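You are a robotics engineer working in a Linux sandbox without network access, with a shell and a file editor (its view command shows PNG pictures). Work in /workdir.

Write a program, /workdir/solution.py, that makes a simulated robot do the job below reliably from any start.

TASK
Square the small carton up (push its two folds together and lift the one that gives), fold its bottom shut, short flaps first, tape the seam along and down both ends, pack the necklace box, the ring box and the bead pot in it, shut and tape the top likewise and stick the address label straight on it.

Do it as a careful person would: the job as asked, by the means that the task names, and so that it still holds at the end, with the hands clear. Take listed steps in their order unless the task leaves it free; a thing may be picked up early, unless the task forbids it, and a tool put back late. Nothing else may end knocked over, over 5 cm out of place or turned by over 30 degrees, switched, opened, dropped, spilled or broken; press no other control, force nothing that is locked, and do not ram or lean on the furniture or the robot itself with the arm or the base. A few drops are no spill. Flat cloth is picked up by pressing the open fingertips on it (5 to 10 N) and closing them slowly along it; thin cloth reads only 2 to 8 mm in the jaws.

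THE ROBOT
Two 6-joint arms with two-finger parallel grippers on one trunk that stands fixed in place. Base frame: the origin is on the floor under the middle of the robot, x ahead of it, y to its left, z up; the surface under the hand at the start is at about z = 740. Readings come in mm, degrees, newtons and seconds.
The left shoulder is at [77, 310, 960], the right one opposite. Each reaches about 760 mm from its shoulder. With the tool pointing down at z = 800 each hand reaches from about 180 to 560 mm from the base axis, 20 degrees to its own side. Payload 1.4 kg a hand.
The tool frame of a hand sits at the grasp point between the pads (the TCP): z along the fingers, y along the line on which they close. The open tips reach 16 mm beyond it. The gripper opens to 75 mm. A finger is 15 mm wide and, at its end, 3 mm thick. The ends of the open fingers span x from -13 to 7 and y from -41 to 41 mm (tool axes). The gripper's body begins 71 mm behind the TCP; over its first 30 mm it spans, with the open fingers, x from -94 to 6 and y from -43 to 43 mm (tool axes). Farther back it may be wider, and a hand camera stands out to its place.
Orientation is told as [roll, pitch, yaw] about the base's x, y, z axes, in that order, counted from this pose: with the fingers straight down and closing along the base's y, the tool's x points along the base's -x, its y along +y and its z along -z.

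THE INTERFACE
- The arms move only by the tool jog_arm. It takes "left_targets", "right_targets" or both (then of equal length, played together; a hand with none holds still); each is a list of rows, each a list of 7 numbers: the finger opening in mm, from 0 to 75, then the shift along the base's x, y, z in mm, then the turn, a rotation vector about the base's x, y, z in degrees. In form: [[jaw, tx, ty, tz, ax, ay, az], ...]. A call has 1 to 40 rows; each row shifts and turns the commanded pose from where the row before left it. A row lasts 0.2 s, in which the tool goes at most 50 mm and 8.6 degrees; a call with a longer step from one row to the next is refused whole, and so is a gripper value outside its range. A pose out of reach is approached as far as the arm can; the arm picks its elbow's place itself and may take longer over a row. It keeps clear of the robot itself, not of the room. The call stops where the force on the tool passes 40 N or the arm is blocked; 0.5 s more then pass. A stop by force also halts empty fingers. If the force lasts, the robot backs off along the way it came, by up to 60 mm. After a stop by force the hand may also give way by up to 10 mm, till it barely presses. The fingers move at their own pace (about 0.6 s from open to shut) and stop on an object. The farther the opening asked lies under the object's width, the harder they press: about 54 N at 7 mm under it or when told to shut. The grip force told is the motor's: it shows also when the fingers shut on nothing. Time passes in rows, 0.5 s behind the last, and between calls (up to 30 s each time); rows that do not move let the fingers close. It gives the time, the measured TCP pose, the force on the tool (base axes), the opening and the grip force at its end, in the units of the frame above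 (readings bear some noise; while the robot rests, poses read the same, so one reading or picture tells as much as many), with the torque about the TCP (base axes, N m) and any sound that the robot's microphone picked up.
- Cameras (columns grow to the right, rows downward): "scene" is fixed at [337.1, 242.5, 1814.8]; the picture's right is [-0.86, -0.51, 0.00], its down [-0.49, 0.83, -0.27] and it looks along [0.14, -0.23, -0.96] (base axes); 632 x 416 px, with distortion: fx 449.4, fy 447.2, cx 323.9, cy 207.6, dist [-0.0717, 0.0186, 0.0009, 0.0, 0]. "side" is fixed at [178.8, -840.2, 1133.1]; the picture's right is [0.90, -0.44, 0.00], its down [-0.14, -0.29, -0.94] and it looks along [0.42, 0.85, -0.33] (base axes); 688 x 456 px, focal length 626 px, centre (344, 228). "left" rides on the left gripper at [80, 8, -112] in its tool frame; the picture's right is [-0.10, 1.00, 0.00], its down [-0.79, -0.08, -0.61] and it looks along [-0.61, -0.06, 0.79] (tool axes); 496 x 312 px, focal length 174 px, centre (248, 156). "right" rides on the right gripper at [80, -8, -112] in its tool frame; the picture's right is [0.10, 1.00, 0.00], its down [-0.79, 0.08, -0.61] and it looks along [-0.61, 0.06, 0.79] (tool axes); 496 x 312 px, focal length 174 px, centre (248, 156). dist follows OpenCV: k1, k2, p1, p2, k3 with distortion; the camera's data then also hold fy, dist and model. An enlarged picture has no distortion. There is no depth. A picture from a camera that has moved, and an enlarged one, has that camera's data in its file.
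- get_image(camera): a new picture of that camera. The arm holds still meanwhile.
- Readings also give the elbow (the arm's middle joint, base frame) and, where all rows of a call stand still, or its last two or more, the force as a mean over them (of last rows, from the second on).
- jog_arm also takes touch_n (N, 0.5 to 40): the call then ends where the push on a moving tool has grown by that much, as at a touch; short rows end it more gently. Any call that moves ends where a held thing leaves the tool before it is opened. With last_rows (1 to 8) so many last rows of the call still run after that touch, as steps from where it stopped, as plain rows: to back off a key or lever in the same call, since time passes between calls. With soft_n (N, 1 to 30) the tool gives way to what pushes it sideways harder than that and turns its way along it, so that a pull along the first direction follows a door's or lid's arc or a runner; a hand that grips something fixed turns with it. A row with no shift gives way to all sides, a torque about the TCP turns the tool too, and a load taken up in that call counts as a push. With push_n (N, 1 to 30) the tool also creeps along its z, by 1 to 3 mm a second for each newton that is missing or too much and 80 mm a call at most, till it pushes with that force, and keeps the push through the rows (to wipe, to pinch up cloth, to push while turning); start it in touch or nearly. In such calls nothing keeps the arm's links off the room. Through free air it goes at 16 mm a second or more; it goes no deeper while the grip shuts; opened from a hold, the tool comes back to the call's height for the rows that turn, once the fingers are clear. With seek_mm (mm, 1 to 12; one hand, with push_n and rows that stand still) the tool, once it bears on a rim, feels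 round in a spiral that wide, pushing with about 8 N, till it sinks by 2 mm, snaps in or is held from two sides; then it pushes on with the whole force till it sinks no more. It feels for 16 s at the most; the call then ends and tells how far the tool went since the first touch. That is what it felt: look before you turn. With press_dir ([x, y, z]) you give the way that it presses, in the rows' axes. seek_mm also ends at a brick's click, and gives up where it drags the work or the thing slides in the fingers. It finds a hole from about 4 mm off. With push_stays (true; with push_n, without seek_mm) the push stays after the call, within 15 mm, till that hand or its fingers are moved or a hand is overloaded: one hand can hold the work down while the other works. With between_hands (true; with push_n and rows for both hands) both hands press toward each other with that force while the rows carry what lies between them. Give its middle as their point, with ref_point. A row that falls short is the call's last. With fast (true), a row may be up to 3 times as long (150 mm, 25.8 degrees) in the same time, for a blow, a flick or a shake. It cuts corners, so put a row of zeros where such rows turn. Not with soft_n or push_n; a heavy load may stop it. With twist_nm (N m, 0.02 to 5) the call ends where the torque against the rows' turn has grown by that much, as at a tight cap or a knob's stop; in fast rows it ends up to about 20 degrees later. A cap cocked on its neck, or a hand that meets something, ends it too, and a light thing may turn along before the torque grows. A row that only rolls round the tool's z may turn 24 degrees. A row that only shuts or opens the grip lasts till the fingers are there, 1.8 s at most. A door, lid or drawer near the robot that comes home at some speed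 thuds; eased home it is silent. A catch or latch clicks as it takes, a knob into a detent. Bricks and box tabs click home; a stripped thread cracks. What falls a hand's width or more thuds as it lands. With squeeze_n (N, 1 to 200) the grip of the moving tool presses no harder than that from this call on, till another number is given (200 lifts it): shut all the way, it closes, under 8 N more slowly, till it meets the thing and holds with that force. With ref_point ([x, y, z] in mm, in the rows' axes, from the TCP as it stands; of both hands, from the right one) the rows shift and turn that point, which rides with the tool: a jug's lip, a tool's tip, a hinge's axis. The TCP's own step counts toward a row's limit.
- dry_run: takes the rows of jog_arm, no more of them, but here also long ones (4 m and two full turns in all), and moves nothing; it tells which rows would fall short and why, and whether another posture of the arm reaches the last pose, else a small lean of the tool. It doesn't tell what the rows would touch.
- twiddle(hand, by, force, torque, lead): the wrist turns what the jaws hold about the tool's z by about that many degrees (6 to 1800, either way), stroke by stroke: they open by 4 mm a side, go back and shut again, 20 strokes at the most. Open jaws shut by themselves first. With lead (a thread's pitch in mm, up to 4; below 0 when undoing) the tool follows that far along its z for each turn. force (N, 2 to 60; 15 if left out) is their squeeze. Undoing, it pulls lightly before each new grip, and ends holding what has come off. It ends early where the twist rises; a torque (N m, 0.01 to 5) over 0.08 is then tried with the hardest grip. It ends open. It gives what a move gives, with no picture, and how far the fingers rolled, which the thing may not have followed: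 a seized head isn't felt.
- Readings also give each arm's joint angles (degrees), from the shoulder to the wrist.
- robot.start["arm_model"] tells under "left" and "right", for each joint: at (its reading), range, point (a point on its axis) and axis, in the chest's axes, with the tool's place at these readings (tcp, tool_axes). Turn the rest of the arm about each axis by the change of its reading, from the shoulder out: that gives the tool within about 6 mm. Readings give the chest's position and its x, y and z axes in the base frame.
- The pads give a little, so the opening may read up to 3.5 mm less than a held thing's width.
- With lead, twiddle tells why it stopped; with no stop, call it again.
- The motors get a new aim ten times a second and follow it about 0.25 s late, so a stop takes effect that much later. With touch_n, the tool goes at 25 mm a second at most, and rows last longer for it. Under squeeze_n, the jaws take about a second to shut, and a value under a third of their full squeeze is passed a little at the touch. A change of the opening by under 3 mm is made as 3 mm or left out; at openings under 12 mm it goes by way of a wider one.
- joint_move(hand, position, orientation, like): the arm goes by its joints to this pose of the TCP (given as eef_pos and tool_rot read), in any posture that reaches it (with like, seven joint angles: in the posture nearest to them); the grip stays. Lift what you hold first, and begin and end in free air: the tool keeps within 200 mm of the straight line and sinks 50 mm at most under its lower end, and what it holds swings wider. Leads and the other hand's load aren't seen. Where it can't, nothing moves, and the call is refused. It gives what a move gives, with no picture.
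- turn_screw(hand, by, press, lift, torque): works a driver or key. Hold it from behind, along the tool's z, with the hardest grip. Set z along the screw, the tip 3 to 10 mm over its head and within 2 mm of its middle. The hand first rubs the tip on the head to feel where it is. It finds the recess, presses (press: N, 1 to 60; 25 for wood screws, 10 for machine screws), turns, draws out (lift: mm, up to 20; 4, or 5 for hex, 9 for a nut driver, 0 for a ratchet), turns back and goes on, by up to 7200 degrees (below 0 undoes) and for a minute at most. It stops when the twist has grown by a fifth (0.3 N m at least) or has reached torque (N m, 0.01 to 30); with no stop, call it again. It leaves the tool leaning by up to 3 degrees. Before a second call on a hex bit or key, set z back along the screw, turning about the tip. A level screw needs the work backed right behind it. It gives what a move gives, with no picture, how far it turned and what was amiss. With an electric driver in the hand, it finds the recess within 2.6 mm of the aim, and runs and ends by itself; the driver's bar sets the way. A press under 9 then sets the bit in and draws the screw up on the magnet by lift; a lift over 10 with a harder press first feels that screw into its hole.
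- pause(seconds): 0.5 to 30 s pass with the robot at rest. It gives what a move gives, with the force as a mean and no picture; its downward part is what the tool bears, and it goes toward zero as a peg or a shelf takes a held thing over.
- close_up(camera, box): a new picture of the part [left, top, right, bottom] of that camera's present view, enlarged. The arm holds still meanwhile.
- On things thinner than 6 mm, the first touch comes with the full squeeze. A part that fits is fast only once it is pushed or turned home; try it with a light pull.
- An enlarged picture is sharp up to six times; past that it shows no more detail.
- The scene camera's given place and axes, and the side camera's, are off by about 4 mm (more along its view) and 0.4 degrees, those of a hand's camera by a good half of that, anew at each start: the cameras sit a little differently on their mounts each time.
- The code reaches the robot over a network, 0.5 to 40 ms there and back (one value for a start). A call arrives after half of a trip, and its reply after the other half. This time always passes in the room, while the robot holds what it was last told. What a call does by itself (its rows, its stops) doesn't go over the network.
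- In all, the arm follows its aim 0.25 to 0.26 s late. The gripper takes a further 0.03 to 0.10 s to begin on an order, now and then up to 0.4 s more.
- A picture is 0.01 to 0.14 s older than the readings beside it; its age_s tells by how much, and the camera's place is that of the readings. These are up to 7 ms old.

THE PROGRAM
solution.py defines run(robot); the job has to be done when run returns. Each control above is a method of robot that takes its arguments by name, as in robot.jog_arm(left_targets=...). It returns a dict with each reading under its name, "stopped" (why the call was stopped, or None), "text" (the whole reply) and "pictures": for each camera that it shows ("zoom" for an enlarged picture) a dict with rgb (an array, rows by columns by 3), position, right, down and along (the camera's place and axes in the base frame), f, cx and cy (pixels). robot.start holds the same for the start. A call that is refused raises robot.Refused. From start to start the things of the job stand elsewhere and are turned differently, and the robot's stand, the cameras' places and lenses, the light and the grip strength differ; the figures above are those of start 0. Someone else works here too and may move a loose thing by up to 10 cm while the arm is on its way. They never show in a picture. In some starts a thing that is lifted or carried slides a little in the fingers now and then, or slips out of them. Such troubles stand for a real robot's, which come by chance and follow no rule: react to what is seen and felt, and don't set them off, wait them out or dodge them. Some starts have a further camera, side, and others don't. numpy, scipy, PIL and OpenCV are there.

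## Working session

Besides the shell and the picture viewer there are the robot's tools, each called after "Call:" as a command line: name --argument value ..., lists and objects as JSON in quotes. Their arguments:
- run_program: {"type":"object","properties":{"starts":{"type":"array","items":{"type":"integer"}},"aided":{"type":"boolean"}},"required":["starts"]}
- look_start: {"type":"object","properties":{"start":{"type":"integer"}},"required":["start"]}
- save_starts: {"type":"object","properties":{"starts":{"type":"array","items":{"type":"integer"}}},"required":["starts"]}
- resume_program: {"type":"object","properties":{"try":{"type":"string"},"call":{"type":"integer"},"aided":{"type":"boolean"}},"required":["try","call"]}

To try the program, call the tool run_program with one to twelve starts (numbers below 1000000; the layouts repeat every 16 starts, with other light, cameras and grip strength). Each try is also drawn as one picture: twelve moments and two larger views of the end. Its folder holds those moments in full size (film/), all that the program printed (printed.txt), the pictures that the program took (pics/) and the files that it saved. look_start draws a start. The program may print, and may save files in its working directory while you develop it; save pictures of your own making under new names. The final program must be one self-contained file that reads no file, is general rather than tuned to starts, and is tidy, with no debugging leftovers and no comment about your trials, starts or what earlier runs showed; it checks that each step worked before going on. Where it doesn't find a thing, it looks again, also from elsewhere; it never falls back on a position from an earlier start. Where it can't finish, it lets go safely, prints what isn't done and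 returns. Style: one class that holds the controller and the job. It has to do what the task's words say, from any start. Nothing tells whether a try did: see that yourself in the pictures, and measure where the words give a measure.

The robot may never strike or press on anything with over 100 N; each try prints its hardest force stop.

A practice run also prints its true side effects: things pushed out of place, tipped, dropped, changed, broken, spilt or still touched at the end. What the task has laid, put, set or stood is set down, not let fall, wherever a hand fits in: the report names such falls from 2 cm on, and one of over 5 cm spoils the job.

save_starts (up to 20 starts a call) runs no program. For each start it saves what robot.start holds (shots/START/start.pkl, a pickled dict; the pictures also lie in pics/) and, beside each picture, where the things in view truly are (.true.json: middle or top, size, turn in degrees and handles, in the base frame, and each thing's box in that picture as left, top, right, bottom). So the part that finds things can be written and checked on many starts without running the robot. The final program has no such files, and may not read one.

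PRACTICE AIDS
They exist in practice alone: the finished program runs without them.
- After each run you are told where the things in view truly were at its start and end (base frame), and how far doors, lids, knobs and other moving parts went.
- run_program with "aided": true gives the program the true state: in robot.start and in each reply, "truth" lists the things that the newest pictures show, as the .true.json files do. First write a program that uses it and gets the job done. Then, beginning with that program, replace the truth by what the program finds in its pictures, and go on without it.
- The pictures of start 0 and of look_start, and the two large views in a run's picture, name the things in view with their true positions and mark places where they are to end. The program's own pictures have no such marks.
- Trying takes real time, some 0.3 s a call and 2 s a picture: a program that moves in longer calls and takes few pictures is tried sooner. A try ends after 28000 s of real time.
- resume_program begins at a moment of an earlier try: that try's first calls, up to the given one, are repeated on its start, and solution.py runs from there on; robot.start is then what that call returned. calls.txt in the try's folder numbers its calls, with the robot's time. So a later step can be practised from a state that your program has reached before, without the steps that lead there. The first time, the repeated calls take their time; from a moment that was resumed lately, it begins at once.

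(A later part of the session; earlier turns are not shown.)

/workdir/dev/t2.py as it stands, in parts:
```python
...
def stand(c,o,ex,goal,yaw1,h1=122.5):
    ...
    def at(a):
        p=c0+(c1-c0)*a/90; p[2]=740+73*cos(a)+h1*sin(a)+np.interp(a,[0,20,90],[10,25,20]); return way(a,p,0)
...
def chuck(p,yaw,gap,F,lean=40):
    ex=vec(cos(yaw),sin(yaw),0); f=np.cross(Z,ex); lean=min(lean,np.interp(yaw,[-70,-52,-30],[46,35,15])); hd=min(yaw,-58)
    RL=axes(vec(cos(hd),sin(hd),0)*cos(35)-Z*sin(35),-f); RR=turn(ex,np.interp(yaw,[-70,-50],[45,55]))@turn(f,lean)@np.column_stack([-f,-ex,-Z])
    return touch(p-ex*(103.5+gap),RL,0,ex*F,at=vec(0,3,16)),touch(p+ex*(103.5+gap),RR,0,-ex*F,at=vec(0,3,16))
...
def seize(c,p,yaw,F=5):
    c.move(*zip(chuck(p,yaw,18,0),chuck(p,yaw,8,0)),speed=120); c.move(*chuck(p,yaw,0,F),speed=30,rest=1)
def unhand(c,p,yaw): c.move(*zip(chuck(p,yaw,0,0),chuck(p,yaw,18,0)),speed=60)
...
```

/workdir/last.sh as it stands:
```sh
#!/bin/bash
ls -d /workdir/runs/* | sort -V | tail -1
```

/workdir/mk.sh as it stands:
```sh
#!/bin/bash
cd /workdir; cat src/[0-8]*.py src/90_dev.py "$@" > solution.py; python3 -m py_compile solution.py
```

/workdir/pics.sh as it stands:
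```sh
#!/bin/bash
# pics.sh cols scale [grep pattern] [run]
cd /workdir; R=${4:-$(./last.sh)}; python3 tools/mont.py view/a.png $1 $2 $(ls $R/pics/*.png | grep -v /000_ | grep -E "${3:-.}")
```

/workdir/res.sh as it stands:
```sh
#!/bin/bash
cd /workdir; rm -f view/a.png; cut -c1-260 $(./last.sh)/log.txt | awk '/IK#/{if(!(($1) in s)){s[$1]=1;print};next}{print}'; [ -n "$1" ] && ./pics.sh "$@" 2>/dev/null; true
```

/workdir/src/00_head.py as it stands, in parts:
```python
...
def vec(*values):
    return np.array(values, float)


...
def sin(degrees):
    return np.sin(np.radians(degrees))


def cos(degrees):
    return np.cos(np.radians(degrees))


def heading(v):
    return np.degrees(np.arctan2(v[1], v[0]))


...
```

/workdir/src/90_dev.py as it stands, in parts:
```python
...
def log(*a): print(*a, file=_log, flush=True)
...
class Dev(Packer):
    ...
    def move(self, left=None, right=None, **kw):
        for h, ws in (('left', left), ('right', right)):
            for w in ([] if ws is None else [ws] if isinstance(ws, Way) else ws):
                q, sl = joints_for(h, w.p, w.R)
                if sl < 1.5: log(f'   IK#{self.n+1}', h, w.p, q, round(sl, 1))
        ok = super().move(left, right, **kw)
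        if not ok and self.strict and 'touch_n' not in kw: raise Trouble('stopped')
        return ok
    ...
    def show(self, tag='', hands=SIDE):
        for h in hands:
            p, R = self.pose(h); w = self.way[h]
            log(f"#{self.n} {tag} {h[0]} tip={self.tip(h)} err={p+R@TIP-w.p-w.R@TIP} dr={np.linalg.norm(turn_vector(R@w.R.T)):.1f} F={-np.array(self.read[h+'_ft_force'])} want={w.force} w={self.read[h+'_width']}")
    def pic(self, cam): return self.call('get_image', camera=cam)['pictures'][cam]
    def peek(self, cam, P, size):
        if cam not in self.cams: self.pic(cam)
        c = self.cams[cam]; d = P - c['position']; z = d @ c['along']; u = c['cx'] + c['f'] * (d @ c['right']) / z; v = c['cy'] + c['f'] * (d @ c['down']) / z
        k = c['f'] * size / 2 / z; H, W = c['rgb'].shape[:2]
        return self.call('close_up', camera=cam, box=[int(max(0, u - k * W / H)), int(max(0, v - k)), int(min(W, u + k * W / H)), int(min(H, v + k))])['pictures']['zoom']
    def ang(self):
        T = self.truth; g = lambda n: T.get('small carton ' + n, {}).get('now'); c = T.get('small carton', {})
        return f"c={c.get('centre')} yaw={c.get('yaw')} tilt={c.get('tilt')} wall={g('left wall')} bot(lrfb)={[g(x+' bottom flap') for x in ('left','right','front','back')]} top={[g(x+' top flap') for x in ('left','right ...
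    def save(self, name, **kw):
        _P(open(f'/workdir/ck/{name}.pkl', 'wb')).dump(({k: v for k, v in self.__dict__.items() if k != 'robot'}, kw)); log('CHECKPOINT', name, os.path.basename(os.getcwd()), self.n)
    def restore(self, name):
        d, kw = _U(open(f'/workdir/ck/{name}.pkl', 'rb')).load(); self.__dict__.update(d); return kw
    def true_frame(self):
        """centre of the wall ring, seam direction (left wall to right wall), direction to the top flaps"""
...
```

Call:
resume_program --try "053_start2" --call 164 --aided true

```text
start 2: the program ran to its end; ended at 298 s after 28 calls; force stops 0; side effects: none; picture: runs/058_start2/film.png
truly, at the start (base frame, mm): small carton middle [438.0, -122.0, 742.0], turned -90.0 degrees; necklace box middle [497.0, 101.0, 753.0], turned 110.0 degrees; small carton inside top [394.0, -122.0, 813.0], turned -90.0 degrees; ring box middle [560.0, 265.0, 758.0], turned 19.0 degrees; bead pot middle [370.0, 194.0, 767.0], turned -110.0 degrees; address label middle [660.0, 131.0, 815.0], turned -120.0 degrees; small carton left bottom flap middle [356.0, -91.0, 748.0], turned to 0.0 degrees (shut 90.0, open 0.0); small carton front bottom flap middle [352.0, -122.0, 742.0], turned to 0.0 degrees (shut 90.0, open 0.0); small carton left wall middle [439.0, -92.0, 748.0], turned to 2.0 degrees (shut 90.0, open 0.0); small carton back bottom flap middle [351.0, -261.0, 751.0], turned to 0.0 degrees (shut 90.0, open 0.0); small carton right bottom flap middle [355.0, -292.0, 744.0], turned to -0.0 degrees (shut 90.0, open 0.0); small carton back wall middle [437.0, -262.0, 751.0], turned to 178.0 degrees (shut 90.0, open 0.0); small carton left top flap middle [521.0, -93.0, 748.0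], turned to 0.0 degrees (shut 90.0, open 0.0); small carton right wall middle [437.0, -293.0, 744.0], turned to 2.0 degrees (shut 90.0, open 0.0); small carton front top flap middle [525.0, -123.0, 742.0], turned to 0.0 degrees (shut 90.0, open 0.0); small carton back top flap middle [524.0, -263.0, 751.0], turned to 0.0 degrees (shut 90.0, open 0.0)
truly, at the end (base frame, mm): small carton middle [396.0, -132.0, 885.0], turned -51.0 degrees; necklace box middle [497.0, 101.0, 753.0], turned 110.0 degrees; small carton inside top [430.0, -104.0, 814.0], turned -51.0 degrees; ring box middle [560.0, 265.0, 758.0], turned 19.0 degrees; bead pot middle [370.0, 194.0, 767.0], turned -110.0 degrees; address label middle [660.0, 131.0, 815.0], turned -120.0 degrees; small carton right top flap middle [396.0, -264.0, 814.0], turned to -0.0 degrees (shut 90.0, open 0.0); small carton right wall middle [460.0, -212.0, 814.0], turned to 88.9 degrees (shut 90.0, open 0.0); small carton left wall middle [333.0, -53.0, 813.0], turned to 88.9 degrees (shut 90.0, open 0.0); small carton left bottom flap middle [392.0, -52.0, 814.0], turned to 89.8 degrees (shut 90.0, open 0.0); small carton front bottom flap middle [435.0, -100.0, 850.0], turned to 90.2 degrees (shut 90.0, open 0.0); small carton front top flap middle [328.0, -186.0, 885.0], turned to 1.0 degrees (shut 90.0, open 0.0); small carton left top flap middle [268.0, -105.0, 813.0], turned to 0.2 degrees (shut 90.0, open 0.0); small carton right bottom flap middle [474.0, -155.0, 813.0], turned to 89.8 degrees (shut 90.0, open 0.0); small carton back bottom flap middle [437.0, -102.0, 777.0], turned to 89.5 degrees (shut 90.0, open 0.0); small carton back top flap middle [330.0, -188.0, 743.0], turned to 1.2 degrees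 (shut 90.0, open 0.0)
truly, parts that move: small carton left bottom flap turns from 90 (shut) to 0 (open) degrees: 0 at the start, 0 to 89.9 on the way, 89.8 at the end; small carton front bottom flap turns from 90 (shut) to 0 (open) degrees: 0 at the start, 0 to 90.2 on the way, 90.2 at the end; small carton left wall turns from 90 (shut) to 0 (open) degrees: 2 at the start, 2 to 88.9 on the way, 88.9 at the end; small carton back bottom flap turns from 90 (shut) to 0 (open) degrees: 0 at the start, 0 to 89.5 on the way, 89.5 at the end; small carton right bottom flap turns from 90 (shut) to 0 (open) degrees: -0 at the start, -0 to 89.9 on the way, 89.8 at the end; small carton back wall turns from 90 (shut) to 0 (open) degrees: 178 at the start, 91.1 to 178 on the way, 91.1 at the end; small carton left top flap turns from 90 (shut) to 0 (open) degrees: 0 at the start, 0 to 0.2 on the way, 0.2 at the end; small carton right wall turns from 90 (shut) to 0 (open) degrees: 2 at the start, 2 to 88.9 on the way, 88.9 at the end
```

```bash
cd /workdir; ./res.sh 3 0.6 zoom
```

```text
[ 463.9 -155.   861.3] -63.9227218786931
CHECKPOINT straight 058_start2 171
#173 held l tip=[379.9 -82.8 857.3] err=[-0.6 -0.4  1.9] dr=0.6 F=[ 2.9 -5.3  0.6] want=[ 2.2 -4.5  0. ] w=0.0
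#173 held r tip=[ 473.  -269.6  849.7] err=[-0.1 -1.4 -2. ] dr=0.3 F=[-1.5  3.8  0.3] want=[-2.2  4.5  0. ] w=0.0
c=[402.0, -189.0, 861.0] yaw=-62.0 tilt=90 wall=88.7 bot(lrf
up c=[479.0, -147.0, 902.0] yaw=-64.0 tilt=140 wall=88.7 bot(lr
#176  l tip=[403.6 -67.  913.5] err=[-4.3 -1.4 -9. ] dr=0.8 F=[ 1.7 -2.4  0.9] want=[ 2.2 -4.5  0. ] w=0.0
#176  r tip=[ 499.7 -251.7  917.7] err=[-0.8 -0.4 -1. ] dr=0.6 F=[-0.6  2.6 -0. ] want=[-2.2  4.5  0. ] w=0.0
#178  l tip=[451.3 -65.4 892.5] err=[ 12.7 -18.3  36.5] dr=7.4 F=[-0.6 -0.  -1.6] want=[ 2.  -4.6  0. ] w=0.0
#178  r tip=[ 516.7 -209.2  894.7] err=[-7.6 26.9 42.5] dr=8.3 F=[ 1.4  1.5 -7.8] want=[-2.   4.6  0. ] w=0.0
set c=[454.0, -154.0, 885.0] yaw=-62.0 tilt=180 wall=88.9 bot(lr
[ 454.6 -155.1  813.5] [ 0.5 -0.9  0. ] [-0.9 -0.5 -0. ]
CHECKPOINT lying 058_start2 181
#183 held l tip=[ 402.7 -112.7  889.3] err=[ 32.8 -28.   81.9] dr=16.2 F=[ 1.1 -2.7 -6.3] want=[ 2.3 -4.4  0. ] w=0.0
#183 held r tip=[ 470.  -269.1  805. ] err=[ 1.8 -1.5  1.3] dr=0.6 F=[-2.2  4.4 -1. ] want=[-2.3  4.4  0. ] w=0.0
c=[424.0, -173.0, 885.0] yaw=-58.0 tilt=180 wall=88.9 bot(lr
up c=[407.0, -153.0, 885.0] yaw=-58.0 tilt=180 wall=88.9 bot(lr
#186  l tip=[388.2 -95.1 893.7] err=[  7.1 -15.2  16.2] dr=4.9 F=[ 0.3 -0.2  1.3] want=[ 2.3 -4.4  0. ] w=0.0
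#186  r tip=[ 462.5 -247.7  870.4] err=[-16.9  15.1  -3.4] dr=6.2 F=[-0.  -0.4  0.4] want=[-2.3  4.4  0. ] w=0.0
#188  l tip=[ 400.5 -105.4  890.4] err=[ 23.2 -20.6  54.9] dr=10.8 F=[-0.2 -0.4 -3. ] want=[ 3.1 -3.9  0. ] w=0.0
#188  r tip=[ 487.5 -230.9  839. ] err=[-18.8  16.8   7. ] dr=6.2 F=[ 0.3 -0.2 -0.5] want=[-3.1  3.9  0. ] w=0.0
set c=[405.0, -146.0, 885.0] yaw=-55.0 tilt=180 wall=88.9 bot(lr
[ 396.5 -132.9  813.5] [ 0.6 -0.8  0. ] [-0.8 -0.6 -0. ]
CHECKPOINT upright 058_start2 192
```

View /workdir/view/a.png

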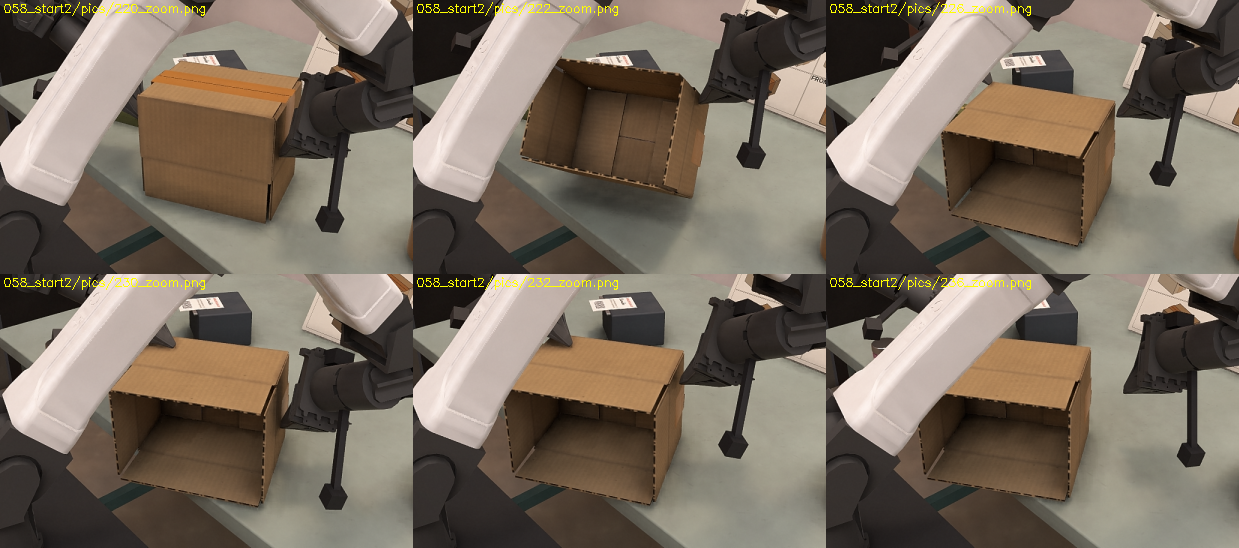

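```bash
cd /workdir; cat >> dev/t2.py <<'E'
def roll(c,o,yaw,F=8):
    f=vec(-sin(yaw),cos(yaw),0); at=lambda s,h:vec(*(o+f*s)[:2],740+h)
    seize(c,at(-38,128),yaw,F); c.show('held')
    c.move(*zip(*[chuck(at(s,h),yaw,0,F) for s,h in ((-38,160),(-38,177),(-15,168),(10,152),(28,132),(40,110))]),speed=50,rest=1); c.show('down'); c.peek('side',o,400); log(c.ang()[:60])
    unhand(c,at(40,111),yaw); c.move(*chuck(at(40,190),yaw,25,0))
E
cat > dev/e23.py <<'E'
def run(robot):
    c=Dev(robot); c.restore('straight'); o,ex,up=c.true_frame() if 0 else (vec(464,-155,861),vec(cos(-64),sin(-64),0),0)
    roll(c,o,heading(ex)); c.pic('scene'); o,ex,up=c.true_frame(); log(o,ex,up); c.save('lying')
    stand(c,o,ex,(445,-160),-52,54); c.pic('scene'); log(*c.true_frame()); c.save('upright')
E
./mk.sh dev/t1.py dev/t2.py dev/e23.py
```

```text
(no output)
```

Call:
resume_program --try "058_start2" --call 171 --aided true

```text
start 2: the program ran to its end; ended at 300 s after 17 calls; force stops 0; side effects: none; picture: runs/059_start2/film.png
truly, at the start (base frame, mm): small carton middle [438.0, -122.0, 742.0], turned -90.0 degrees; necklace box middle [497.0, 101.0, 753.0], turned 110.0 degrees; small carton inside top [394.0, -122.0, 813.0], turned -90.0 degrees; ring box middle [560.0, 265.0, 758.0], turned 19.0 degrees; bead pot middle [370.0, 194.0, 767.0], turned -110.0 degrees; address label middle [660.0, 131.0, 815.0], turned -120.0 degrees; small carton left bottom flap middle [356.0, -91.0, 748.0], turned to 0.0 degrees (shut 90.0, open 0.0); small carton front bottom flap middle [352.0, -122.0, 742.0], turned to 0.0 degrees (shut 90.0, open 0.0); small carton left wall middle [439.0, -92.0, 748.0], turned to 2.0 degrees (shut 90.0, open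 0.0); small carton back bottom flap middle [351.0, -261.0, 751.0], turned to 0.0 degrees (shut 90.0, open 0.0); small carton right bottom flap middle [355.0, -292.0, 744.0], turned to -0.0 degrees (shut 90.0, open 0.0); small carton back wall middle [437.0, -262.0, 751.0], turned to 178.0 degrees (shut 90.0, open 0.0); small carton left top flap middle [521.0, -93.0, 748.0], turned to 0.0 degrees (shut 90.0, open 0.0); small carton right wall middle [437.0, -293.0, 744.0], turned to 2.0 degrees (shut 90.0, open 0.0); small carton front top flap middle [525.0, -123.0, 742.0], turned to 0.0 degrees (shut 90.0, open 0.0); small carton back top flap middle [524.0, -263.0, 751.0], turned to 0.0 degrees (shut 90.0, open 0.0)
truly, at the end (base frame, mm): small carton middle [515.0, -130.0, 792.0], turned -51.0 degrees; necklace box middle [497.0, 101.0, 753.0], turned 110.0 degrees; small carton inside top [459.0, -175.0, 748.0], turned -51.0 degrees; ring box middle [560.0, 265.0, 758.0], turned 19.0 degrees; bead pot middle [370.0, 194.0, 767.0], turned -110.0 degrees; address label middle [660.0, 131.0, 815.0], turned -120.0 degrees; small carton front top flap middle [515.0, -130.0, 879.0], turned to 1.4 degrees (shut 90.0, open 0.0); small carton left top flap middle [396.0, -97.0, 875.0], turned to -0.0 degrees (shut 90.0, open 0.0); small carton back top flap middle [406.0, -222.0, 880.0], turned to 0.7 degrees (shut 90.0, open 0.0); small carton right top flap middle [524.0, -254.0, 875.0], turned to 0.9 degrees (shut 90.0, open 0.0); small carton left wall middle [396.0, -97.0, 793.0], turned to 88.7 degrees (shut 90.0, open 0.0); small carton back wall middle [405.0, -222.0, 794.0], turned to 91.3 degrees (shut 90.0, open 0.0); small carton left bottom flap middle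 [419.0, -125.0, 746.0], turned to 89.9 degrees (shut 90.0, open 0.0); small carton front bottom flap middle [487.0, -152.0, 742.0], turned to 90.2 degrees (shut 90.0, open 0.0); small carton right wall middle [524.0, -255.0, 793.0], turned to 88.7 degrees (shut 90.0, open 0.0); small carton back bottom flap middle [433.0, -200.0, 742.0], turned to 89.5 degrees (shut 90.0, open 0.0)
truly, parts that move: small carton left bottom flap turns from 90 (shut) to 0 (open) degrees: 0 at the start, 0 to 89.9 on the way, 89.9 at the end; small carton front bottom flap turns from 90 (shut) to 0 (open) degrees: 0 at the start, 0 to 90.2 on the way, 90.2 at the end; small carton left wall turns from 90 (shut) to 0 (open) degrees: 2 at the start, 2 to 88.7 on the way, 88.7 at the end; small carton back bottom flap turns from 90 (shut) to 0 (open) degrees: 0 at the start, 0 to 89.5 on the way, 89.5 at the end; small carton right bottom flap turns from 90 (shut) to 0 (open) degrees: -0 at the start, -0 to 89.9 on the way, 89.9 at the end; small carton back wall turns from 90 (shut) to 0 (open) degrees: 178 at the start, 91.3 to 178 on the way, 91.3 at the end; small carton left top flap turns from 90 (shut) to 0 (open) degrees: 0 at the start, 0 to 0.2 on the way, -0 at the end; small carton right wall turns from 90 (shut) to 0 (open) degrees: 2 at the start, 2 to 88.7 on the way, 88.7 at the end
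```

```bash
cd /workdir; ./res.sh 3 0.6 zoom
```

```text
#173 held l tip=[384.7 -80.1 874.1] err=[-0.5  0.   3.7] dr=0.5 F=[ 3.4 -8.1 -1. ] want=[ 3.5 -7.2  0. ] w=0.0
#173 held r tip=[ 476.5 -266.   865.6] err=[-1.   0.1 -1.1] dr=0.7 F=[-4.8  8.2 -1.1] want=[-3.5  7.2  0. ] w=0.0
#174 down l tip=[455.2 -47.6 857.6] err=[-0.1 -1.7  5.1] dr=0.6 F=[ 4.2 -7.  -0.7] want=[ 3.5 -7.2  0. ] w=0.0
#174 down r tip=[ 552.7 -229.4  860.7] err=[ 5.1  2.5 12. ] dr=2.9 F=[-3.4  6.1 -2. ] want=[-3.5  7.2  0. ] w=0.0
c=[507.0, -137.0, 920.0] yaw=-63.0 tilt=149 wall=88.7 bot(lr
[ 531.7 -126.6  813.6] [ 0.4 -0.9  0. ] [-0.9 -0.4 -0. ]
CHECKPOINT lying 059_start2 178
#181 shut l tip=[ 435.8 -158.6  900.5] err=[ 1.1 -2.2 16. ] dr=2.4 F=[-0.7 -0.8 -2.4] want=[0. 0. 0.] w=2.6
air c=[512.0, -122.0, 805.0] yaw=-51.0 tilt=94 wall=88.7 bot(lrf
down c=[515.0, -130.0, 793.0] yaw=-51.0 tilt=89 wall=88.7 bot(lrfb)=[89.9, 89.9, 90.2, 89.5] top=[-0.0, 0.9, 2.1, 0.7]
#185  l tip=[ 492.2 -104.1  899.4] err=[ 0.6 -1.4  5.4] dr=0.9 F=[ 2.1 -1.1 -2.5] want=[ 0.  0. -2.] w=2.4
[ 460. -176.  793.] [ 0.6 -0.8  0. ] [0. 0. 1.]
CHECKPOINT upright 059_start2 188
```

View /workdir/view/a.png

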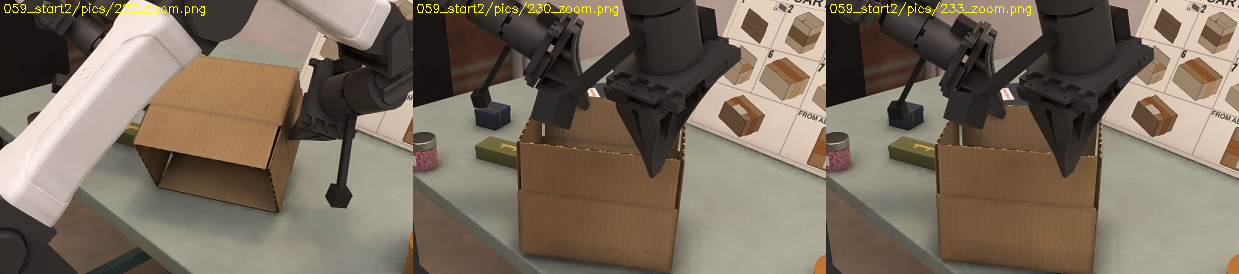

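```bash
cd /workdir; ls; ls src dev tools; cat src/00_head.py src/10_motion.py src/90_dev.py; cat mk.sh res.sh last.sh pics.sh
```

```text
__pycache__
ck
dev
last.sh
log.txt
mk.sh
pics
pics.sh
res.sh
runs
shots
solution.py
src
start0
tools
view
dev:
base.py
e1.py
e10.py
e11.py
e12.py
e13.py
e14.py
e15.py
e16.py
e17.py
e18.py
e19.py
e2.py
e20.py
e21.py
e22.py
e23.py
e24.py
e3.py
e4.py
e5.py
e6.py
e7.py
e8.py
e9.py
gun.py
t0.py
t1.py
t2.py

src:
00_head.py
10_motion.py
90_dev.py

tools:
cam.py
env.py
flipik.py
guard.py
handview.py
ik2.py
ik3.py
ik4.py
ik5.py
ik6.py
ikstudy.py
mont.py
summ.py
topview.py
import re
from collections import namedtuple

import cv2
import numpy as np
from scipy.spatial.transform import Rotation

# Units are mm, degrees and newtons, in the robot's base frame.
X, Y, Z = np.eye(3)
NONE = np.zeros(3)
DOWN = np.diag([-1.0, 1.0, -1.0])           # tool axes with the fingers straight down
TIP = np.array([0.0, 0.0, 16.0])            # the fingertips in the tool's frame
SIDE = {"left": 1, "right": -1}

# The arms: link lengths, joint ranges and joint stiffness (N m / rad).
UPPER, FORE, LINK = 264.0, np.hypot(245, 60), 74.0
BEND = np.degrees(np.arctan2(60, 245))
HAND = np.array([44.0, 0.0, 166.3])
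RANGE = np.array([[-148, 173], [-88, 118], [2, 175], [-88, 88], [2, 178], [-118, 118]], float)
STIFF = np.array([80.0, 80.0, 80.0, 10.0, 10.0, 10.0])

# Where a hand is wanted: TCP, tool axes, opening, and the force and the torque about the TCP that it exerts.
Way = namedtuple("Way", "p R jaw force torque")


class Trouble(Exception):
    """A step has failed."""


def vec(*values):
    return np.array(values, float)


def unit(v):
    return v / np.linalg.norm(v)


def sin(degrees):
    return np.sin(np.radians(degrees))


def cos(degrees):
    return np.cos(np.radians(degrees))


def heading(v):
    return np.degrees(np.arctan2(v[1], v[0]))


def turn(axis, degrees=1.0):
    """The matrix of a turn about an axis, or of a rotation vector in degrees."""
    return cv2.Rodrigues(np.radians(np.asarray(axis, float) * degrees))[0]


def turn_vector(R):
    return np.degrees(Rotation.from_matrix(R).as_rotvec())


def axes(z, x):
    """Tool axes with the fingers along z and the camera's side towards x."""
    z = unit(z)
    x = unit(x - z * (x @ z))
    return np.column_stack([x, np.cross(z, x), z])


def joints_for(hand, p, R):
    """The joint angles for a tool pose, and how far inside the arm's reach it is (below 0: outside)."""
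    side = SIDE[hand]
    wrist = p - R @ HAND - vec(60, 300 * side, 960)
    swing = heading(wrist)
    local = turn(Z, -swing) @ R
    pitch = np.degrees(np.arctan2(-local[2, 2], local[0, 2]))
    yaw = np.degrees(np.arcsin(np.clip(local[1, 2], -1, 1)))
    rest = (turn(Y, pitch) @ turn(Z, yaw)).T @ local
    roll = np.degrees(np.arctan2(rest[2, 1], rest[1, 1]))
    out, up = np.hypot(*wrist[:2]) - 20 - LINK * cos(pitch), wrist[2] + LINK * sin(pitch)
    span = np.hypot(out, up)
    elbow = np.degrees(np.arccos(np.clip((span ** 2 - UPPER ** 2 - FORE ** 2) / (2 * UPPER * FORE), -1, 1)))
    shoulder = np.degrees(np.arctan2(out, up) - np.arctan2(FORE * sin(elbow), UPPER + FORE * cos(elbow)))
    q = vec(-side * swing, shoulder, elbow + BEND, pitch - (shoulder + elbow + BEND - 90), 90 + side * yaw, -side * roll)
    return q, min((q - RANGE[:, 0]).min(), (RANGE[:, 1] - q).min(), (UPPER + FORE - span) / 2)


def chain(hand, q):
    """Points on the six joints' axes, those axes, the TCP and the tool axes at some joint angles."""
    side = SIDE[hand]
    base, R1 = vec(60, 300 * side, 960), turn(Z, -side * q[0])
    shoulder = base + R1 @ vec(20, 0, 0)
    elbow = shoulder + R1 @ turn(Y, q[1]) @ vec(0, 0, UPPER)
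    R3 = R1 @ turn(Y, q[1] + q[2] - 90)
    fourth = elbow + R3 @ vec(245, 0, 60)
    R4 = R3 @ turn(Y, q[3])
    wrist = fourth + R4 @ vec(LINK, 0, 0)
    R = R4 @ turn(Z, side * (q[4] - 90)) @ turn(X, -side * q[5]) @ turn(Y, 90)
    points = np.array([base, shoulder, elbow, fourth, wrist, wrist])
    hinges = np.array([-side * Z, R1[:, 1], R1[:, 1], R1[:, 1], side * R4[:, 2], -side * R[:, 2]])
    return points, hinges, wrist + R @ HAND, R


def command_for(hand, way):
    """The pose to ask of the soft arm so that it comes to lie, and to push, as the way says."""
    q, _ = joints_for(hand, way.p, way.R)
    points, hinges, p, _ = chain(hand, q)
    torques = np.cross(hinges, p - points) @ way.force / 1000 + hinges @ way.torque
    q = np.clip(q + np.degrees(torques / STIFF), RANGE[:, 0] + 1.5, RANGE[:, 1] - 1.5)
    q[2] = max(q[2], BEND + 6)
    return chain(hand, q)[2:]


def touch(point, R, jaw=0.0, push=NONE, at=TIP):
    """The way that brings the tool's point `at` to a point and pushes there."""
    lever = R @ at
    return Way(point - lever, R, jaw, np.asarray(push, float), np.cross(lever, push) / 1000)


def between(a, b, share):
    R = turn(turn_vector(b.R @ a.R.T), share) @ a.R
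    return Way(a.p + (b.p - a.p) * share, R, b.jaw, a.force + (b.force - a.force) * share,
               a.torque + (b.torque - a.torque) * share)


class Packer:
    def __init__(self, robot):
        self.robot = robot
        self.read = dict(robot.start)
        self.asked, self.way = {}, {}
        for hand in SIDE:
            self.take_over(hand, min(75.0, self.read[hand + "_width"]))

    # ---------------------------------------------------------------- moving

    def call(self, name, **arguments):
        reply = getattr(self.robot, name)(**arguments)
        self.read.update(reply)
        return reply

    def pose(self, hand):
        turned = Rotation.from_euler("xyz", self.read[hand + "_tool_rot"], degrees=True).as_matrix()
        return np.array(self.read[hand + "_eef_pos"], float), turned @ DOWN

    def tip(self, hand):
        p, R = self.pose(hand)
        return p + R @ TIP

    def take_over(self, hand, jaw):
        """Go on from where the hand is, as the robot does after a stop."""
        self.asked[hand] = self.pose(hand)
        self.way[hand] = Way(*self.pose(hand), jaw, NONE, NONE)

    def move(self, left=None, right=None, speed=200.0, spin=40.0, rest=0, **options):
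        """Take the hands through their ways together, on straight lines. False if they were stopped."""
        plans = {hand: [ways] if isinstance(ways, Way) else list(ways)
                 for hand, ways in (("left", left), ("right", right)) if ways is not None}
        stations = {hand: [(self.way[hand], self.asked[hand])] for hand in plans}
        for k in range(max(map(len, plans.values()))):
            legs = {hand: (stations[hand][-1][0], plans[hand][min(k, len(plans[hand]) - 1)]) for hand in plans}
            seconds = max(max(np.linalg.norm(b.p - a.p) / speed, np.linalg.norm(turn_vector(b.R @ a.R.T)) / spin,
                              np.linalg.norm(command_for(hand, b)[0] - command_for(hand, a)[0]) / speed)
                          for hand, (a, b) in legs.items())
            count = max(1, int(np.ceil(seconds / 0.2 - 1e-6)))
            for step in range(1, count + 1):
                self.add_station(stations, {hand: between(*legs[hand], step / count) for hand in plans})
        for _ in range(rest):
            for line in stations.values():
                line.append(line[-1])
        total = len(stations[next(iter(plans))]) - 1
        return all(self.play({hand: line[first:first + 41] for hand, line in stations.items()}, options)
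                   for first in range(0, total, 40))

    @staticmethod
    def add_station(stations, ways):
        """Append one step for each hand, cut into as many rows as the robot's limits ask for."""
        goals = {hand: command_for(hand, way) for hand, way in ways.items()}
        starts = {hand: stations[hand][-1][1] for hand in ways}
        steps = {hand: (goals[hand][0] - starts[hand][0], turn_vector(goals[hand][1] @ starts[hand][1].T)) for hand in ways}
        count = int(max(max(np.linalg.norm(shift) / 49, np.linalg.norm(twist) / 8.5) for shift, twist in steps.values())) + 1
        for hand, (shift, twist) in steps.items():
            p, R = starts[hand]
            stations[hand] += [(ways[hand], (p + shift * k / count, turn(twist, k / count) @ R)) for k in range(1, count + 1)]

    def play(self, stations, options):
        rows = {hand + "_targets": [[float(way.jaw), *map(float, p - p0), *map(float, turn_vector(R @ R0.T))]
                                    for (_, (p0, R0)), (way, (p, R)) in zip(line, line[1:])]
                for hand, line in stations.items()}
        reply = self.call("jog_arm", **rows, **options)
        short = re.search(r"out of reach[^\n]*?row (\d+)", reply["text"])
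        for hand, line in stations.items():
            self.way[hand], self.asked[hand] = line[min(int(short.group(1)), len(line) - 1) if short else -1]
            if reply["stopped"]:
                self.take_over(hand, self.way[hand].jaw)
        return not reply["stopped"] and not short

    def swing(self, hand, goal):
        """The ways to a goal along which every joint turns evenly."""
        start = self.way[hand]
        q0, q1 = joints_for(hand, start.p, start.R)[0], joints_for(hand, goal.p, goal.R)[0]
        count = int(np.abs(q1 - q0).max() / 12) + 1
        ways = []
        for share in np.arange(1, count + 1) / count:
            p, R = chain(hand, q0 + (q1 - q0) * share)[2:]
            ways.append(between(start, goal, share)._replace(p=p, R=R))
        return ways

    def shifted(self, hand, by, **changes):
        return self.way[hand]._replace(p=self.way[hand].p + by, **changes)

    def slack(self, hand):
        """The hand's present way without its push."""
        return self.way[hand]._replace(force=NONE, torque=NONE)


# ======================================================================== development only
import os, pickle, json
np.set_printoptions(precision=1, suppress=True, linewidth=170)
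_log = open('log.txt', 'w')
def log(*a): print(*a, file=_log, flush=True)
class _P(pickle.Pickler):
    def persistent_id(self, o):
        if isinstance(o, type) and globals().get(o.__name__) is o and o.__module__ == Packer.__module__: return o.__name__
class _U(pickle.Unpickler):
    def persistent_load(self, n): return globals()[n]
class Dev(Packer):
    def __init__(self, robot):
        self.n = 0; self.truth = {}; self.cams = dict(robot.start.get('pictures') or {})
        super().__init__(robot); self.note(robot.start)
    def note(self, r):
        for t in r.get('truth') or []: self.truth[t['name']] = dict(t, n=self.n)
    def call(self, name, **kw):
        self.n += 1; r = super().call(name, **kw); self.note(r)
        if name == 'get_image': self.cams[kw['camera']] = r['pictures'][kw['camera']]
        if name == 'jog_arm':
            for l in r['text'].split('\n'):
                if l and not l.startswith(('time_s', 'left_', 'right_', 'chest', 'truth', 'stops so far')) and 'joints allow' not in l: log(f'   !#{self.n}', l[:230])
        return r
    def move(self, left=None, right=None, **kw):
        for h, ws in (('left', left), ('right', right)):
            for w in ([] if ws is None else [ws] if isinstance(ws, Way) else ws):
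                q, sl = joints_for(h, w.p, w.R)
                if sl < 1.5: log(f'   IK#{self.n+1}', h, w.p, q, round(sl, 1))
        ok = super().move(left, right, **kw)
        if not ok and self.strict and 'touch_n' not in kw: raise Trouble('stopped')
        return ok
    strict = True
    def show(self, tag='', hands=SIDE):
        for h in hands:
            p, R = self.pose(h); w = self.way[h]
            log(f"#{self.n} {tag} {h[0]} tip={self.tip(h)} err={p+R@TIP-w.p-w.R@TIP} dr={np.linalg.norm(turn_vector(R@w.R.T)):.1f} F={-np.array(self.read[h+'_ft_force'])} want={w.force} w={self.read[h+'_width']}")
    def pic(self, cam): return self.call('get_image', camera=cam)['pictures'][cam]
    def peek(self, cam, P, size):
        if cam not in self.cams: self.pic(cam)
        c = self.cams[cam]; d = P - c['position']; z = d @ c['along']; u = c['cx'] + c['f'] * (d @ c['right']) / z; v = c['cy'] + c['f'] * (d @ c['down']) / z
        k = c['f'] * size / 2 / z; H, W = c['rgb'].shape[:2]
        return self.call('close_up', camera=cam, box=[int(max(0, u - k * W / H)), int(max(0, v - k)), int(min(W, u + k * W / H)), int(min(H, v + k))])['pictures']['zoom']
    def ang(self):
        T = self.truth; g = lambda n: T.get('small carton ' + n, {}).get('now'); c = T.get('small carton', {})
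        return f"c={c.get('centre')} yaw={c.get('yaw')} tilt={c.get('tilt')} wall={g('left wall')} bot(lrfb)={[g(x+' bottom flap') for x in ('left','right','front','back')]} top={[g(x+' top flap') for x in ('left','right','front','back')]}"
    def save(self, name, **kw):
        _P(open(f'/workdir/ck/{name}.pkl', 'wb')).dump(({k: v for k, v in self.__dict__.items() if k != 'robot'}, kw)); log('CHECKPOINT', name, os.path.basename(os.getcwd()), self.n)
    def restore(self, name):
        d, kw = _U(open(f'/workdir/ck/{name}.pkl', 'rb')).load(); self.__dict__.update(d); return kw
    def true_frame(self):
        """centre of the wall ring, seam direction (left wall to right wall), direction to the top flaps"""
        T = {k[13:]: np.array(t['centre']) for k, t in self.truth.items() if k.startswith('small carton') and 'centre' in t and t['n'] == self.n}
        P = {k[13:]: np.array(t['pivot']) for k, t in self.truth.items() if k.endswith('flap') and t['n'] == self.n}
        M = {'': (0, 0, -71.7), 'back wall': (0, 0, 71.7), 'left wall': (-101.7, 0, 0), 'right wall': (101.7, 0, 0)}
        a = [M[k] for k in M if k in T]; b = [T[k] for k in M if k in T]
        for k, p in P.items():
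            s, e, _ = k.split(); m = M['' if s == 'front' else s + ' wall']; a.append((m[0], (47 if s in ('left', 'right') else 50.5) * (1 if e == 'top' else -1), m[2])); b.append(p)
        a, b = np.array(a, float), np.array(b, float); R = Rotation.align_vectors(b - b.mean(0), a - a.mean(0))[0].as_matrix()
        return b.mean(0) - R @ a.mean(0), R[:, 0], R[:, 1]
    def wall(self, P):
        self.peek('side' if 'side' in self.cams else 'scene', P, 350); return self.truth['small carton left wall']['now']
    def at_wall(self, o, ex, z=-40):
        P = o - ex * 104 + Z * z; R = axes(-Z * cos(20) + ex * sin(20), -ex)
        self.move(self.swing('left', touch(P - ex * 40 + Z * 40, R, 75))); self.pic('left'); self.peek('left', P, 160)
#!/bin/bash
cd /workdir; cat src/[0-8]*.py src/90_dev.py "$@" > solution.py; python3 -m py_compile solution.py
#!/bin/bash
cd /workdir; rm -f view/a.png; cut -c1-260 $(./last.sh)/log.txt | awk '/IK#/{if(!(($1) in s)){s[$1]=1;print};next}{print}'; [ -n "$1" ] && ./pics.sh "$@" 2>/dev/null; true
#!/bin/bash
ls -d /workdir/runs/* | sort -V | tail -1
#!/bin/bash
# pics.sh cols scale [grep pattern] [run]
cd /workdir; R=${4:-$(./last.sh)}; python3 tools/mont.py view/a.png $1 $2 $(ls $R/pics/*.png | grep -v /000_ | grep -E "${3:-.}")
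```

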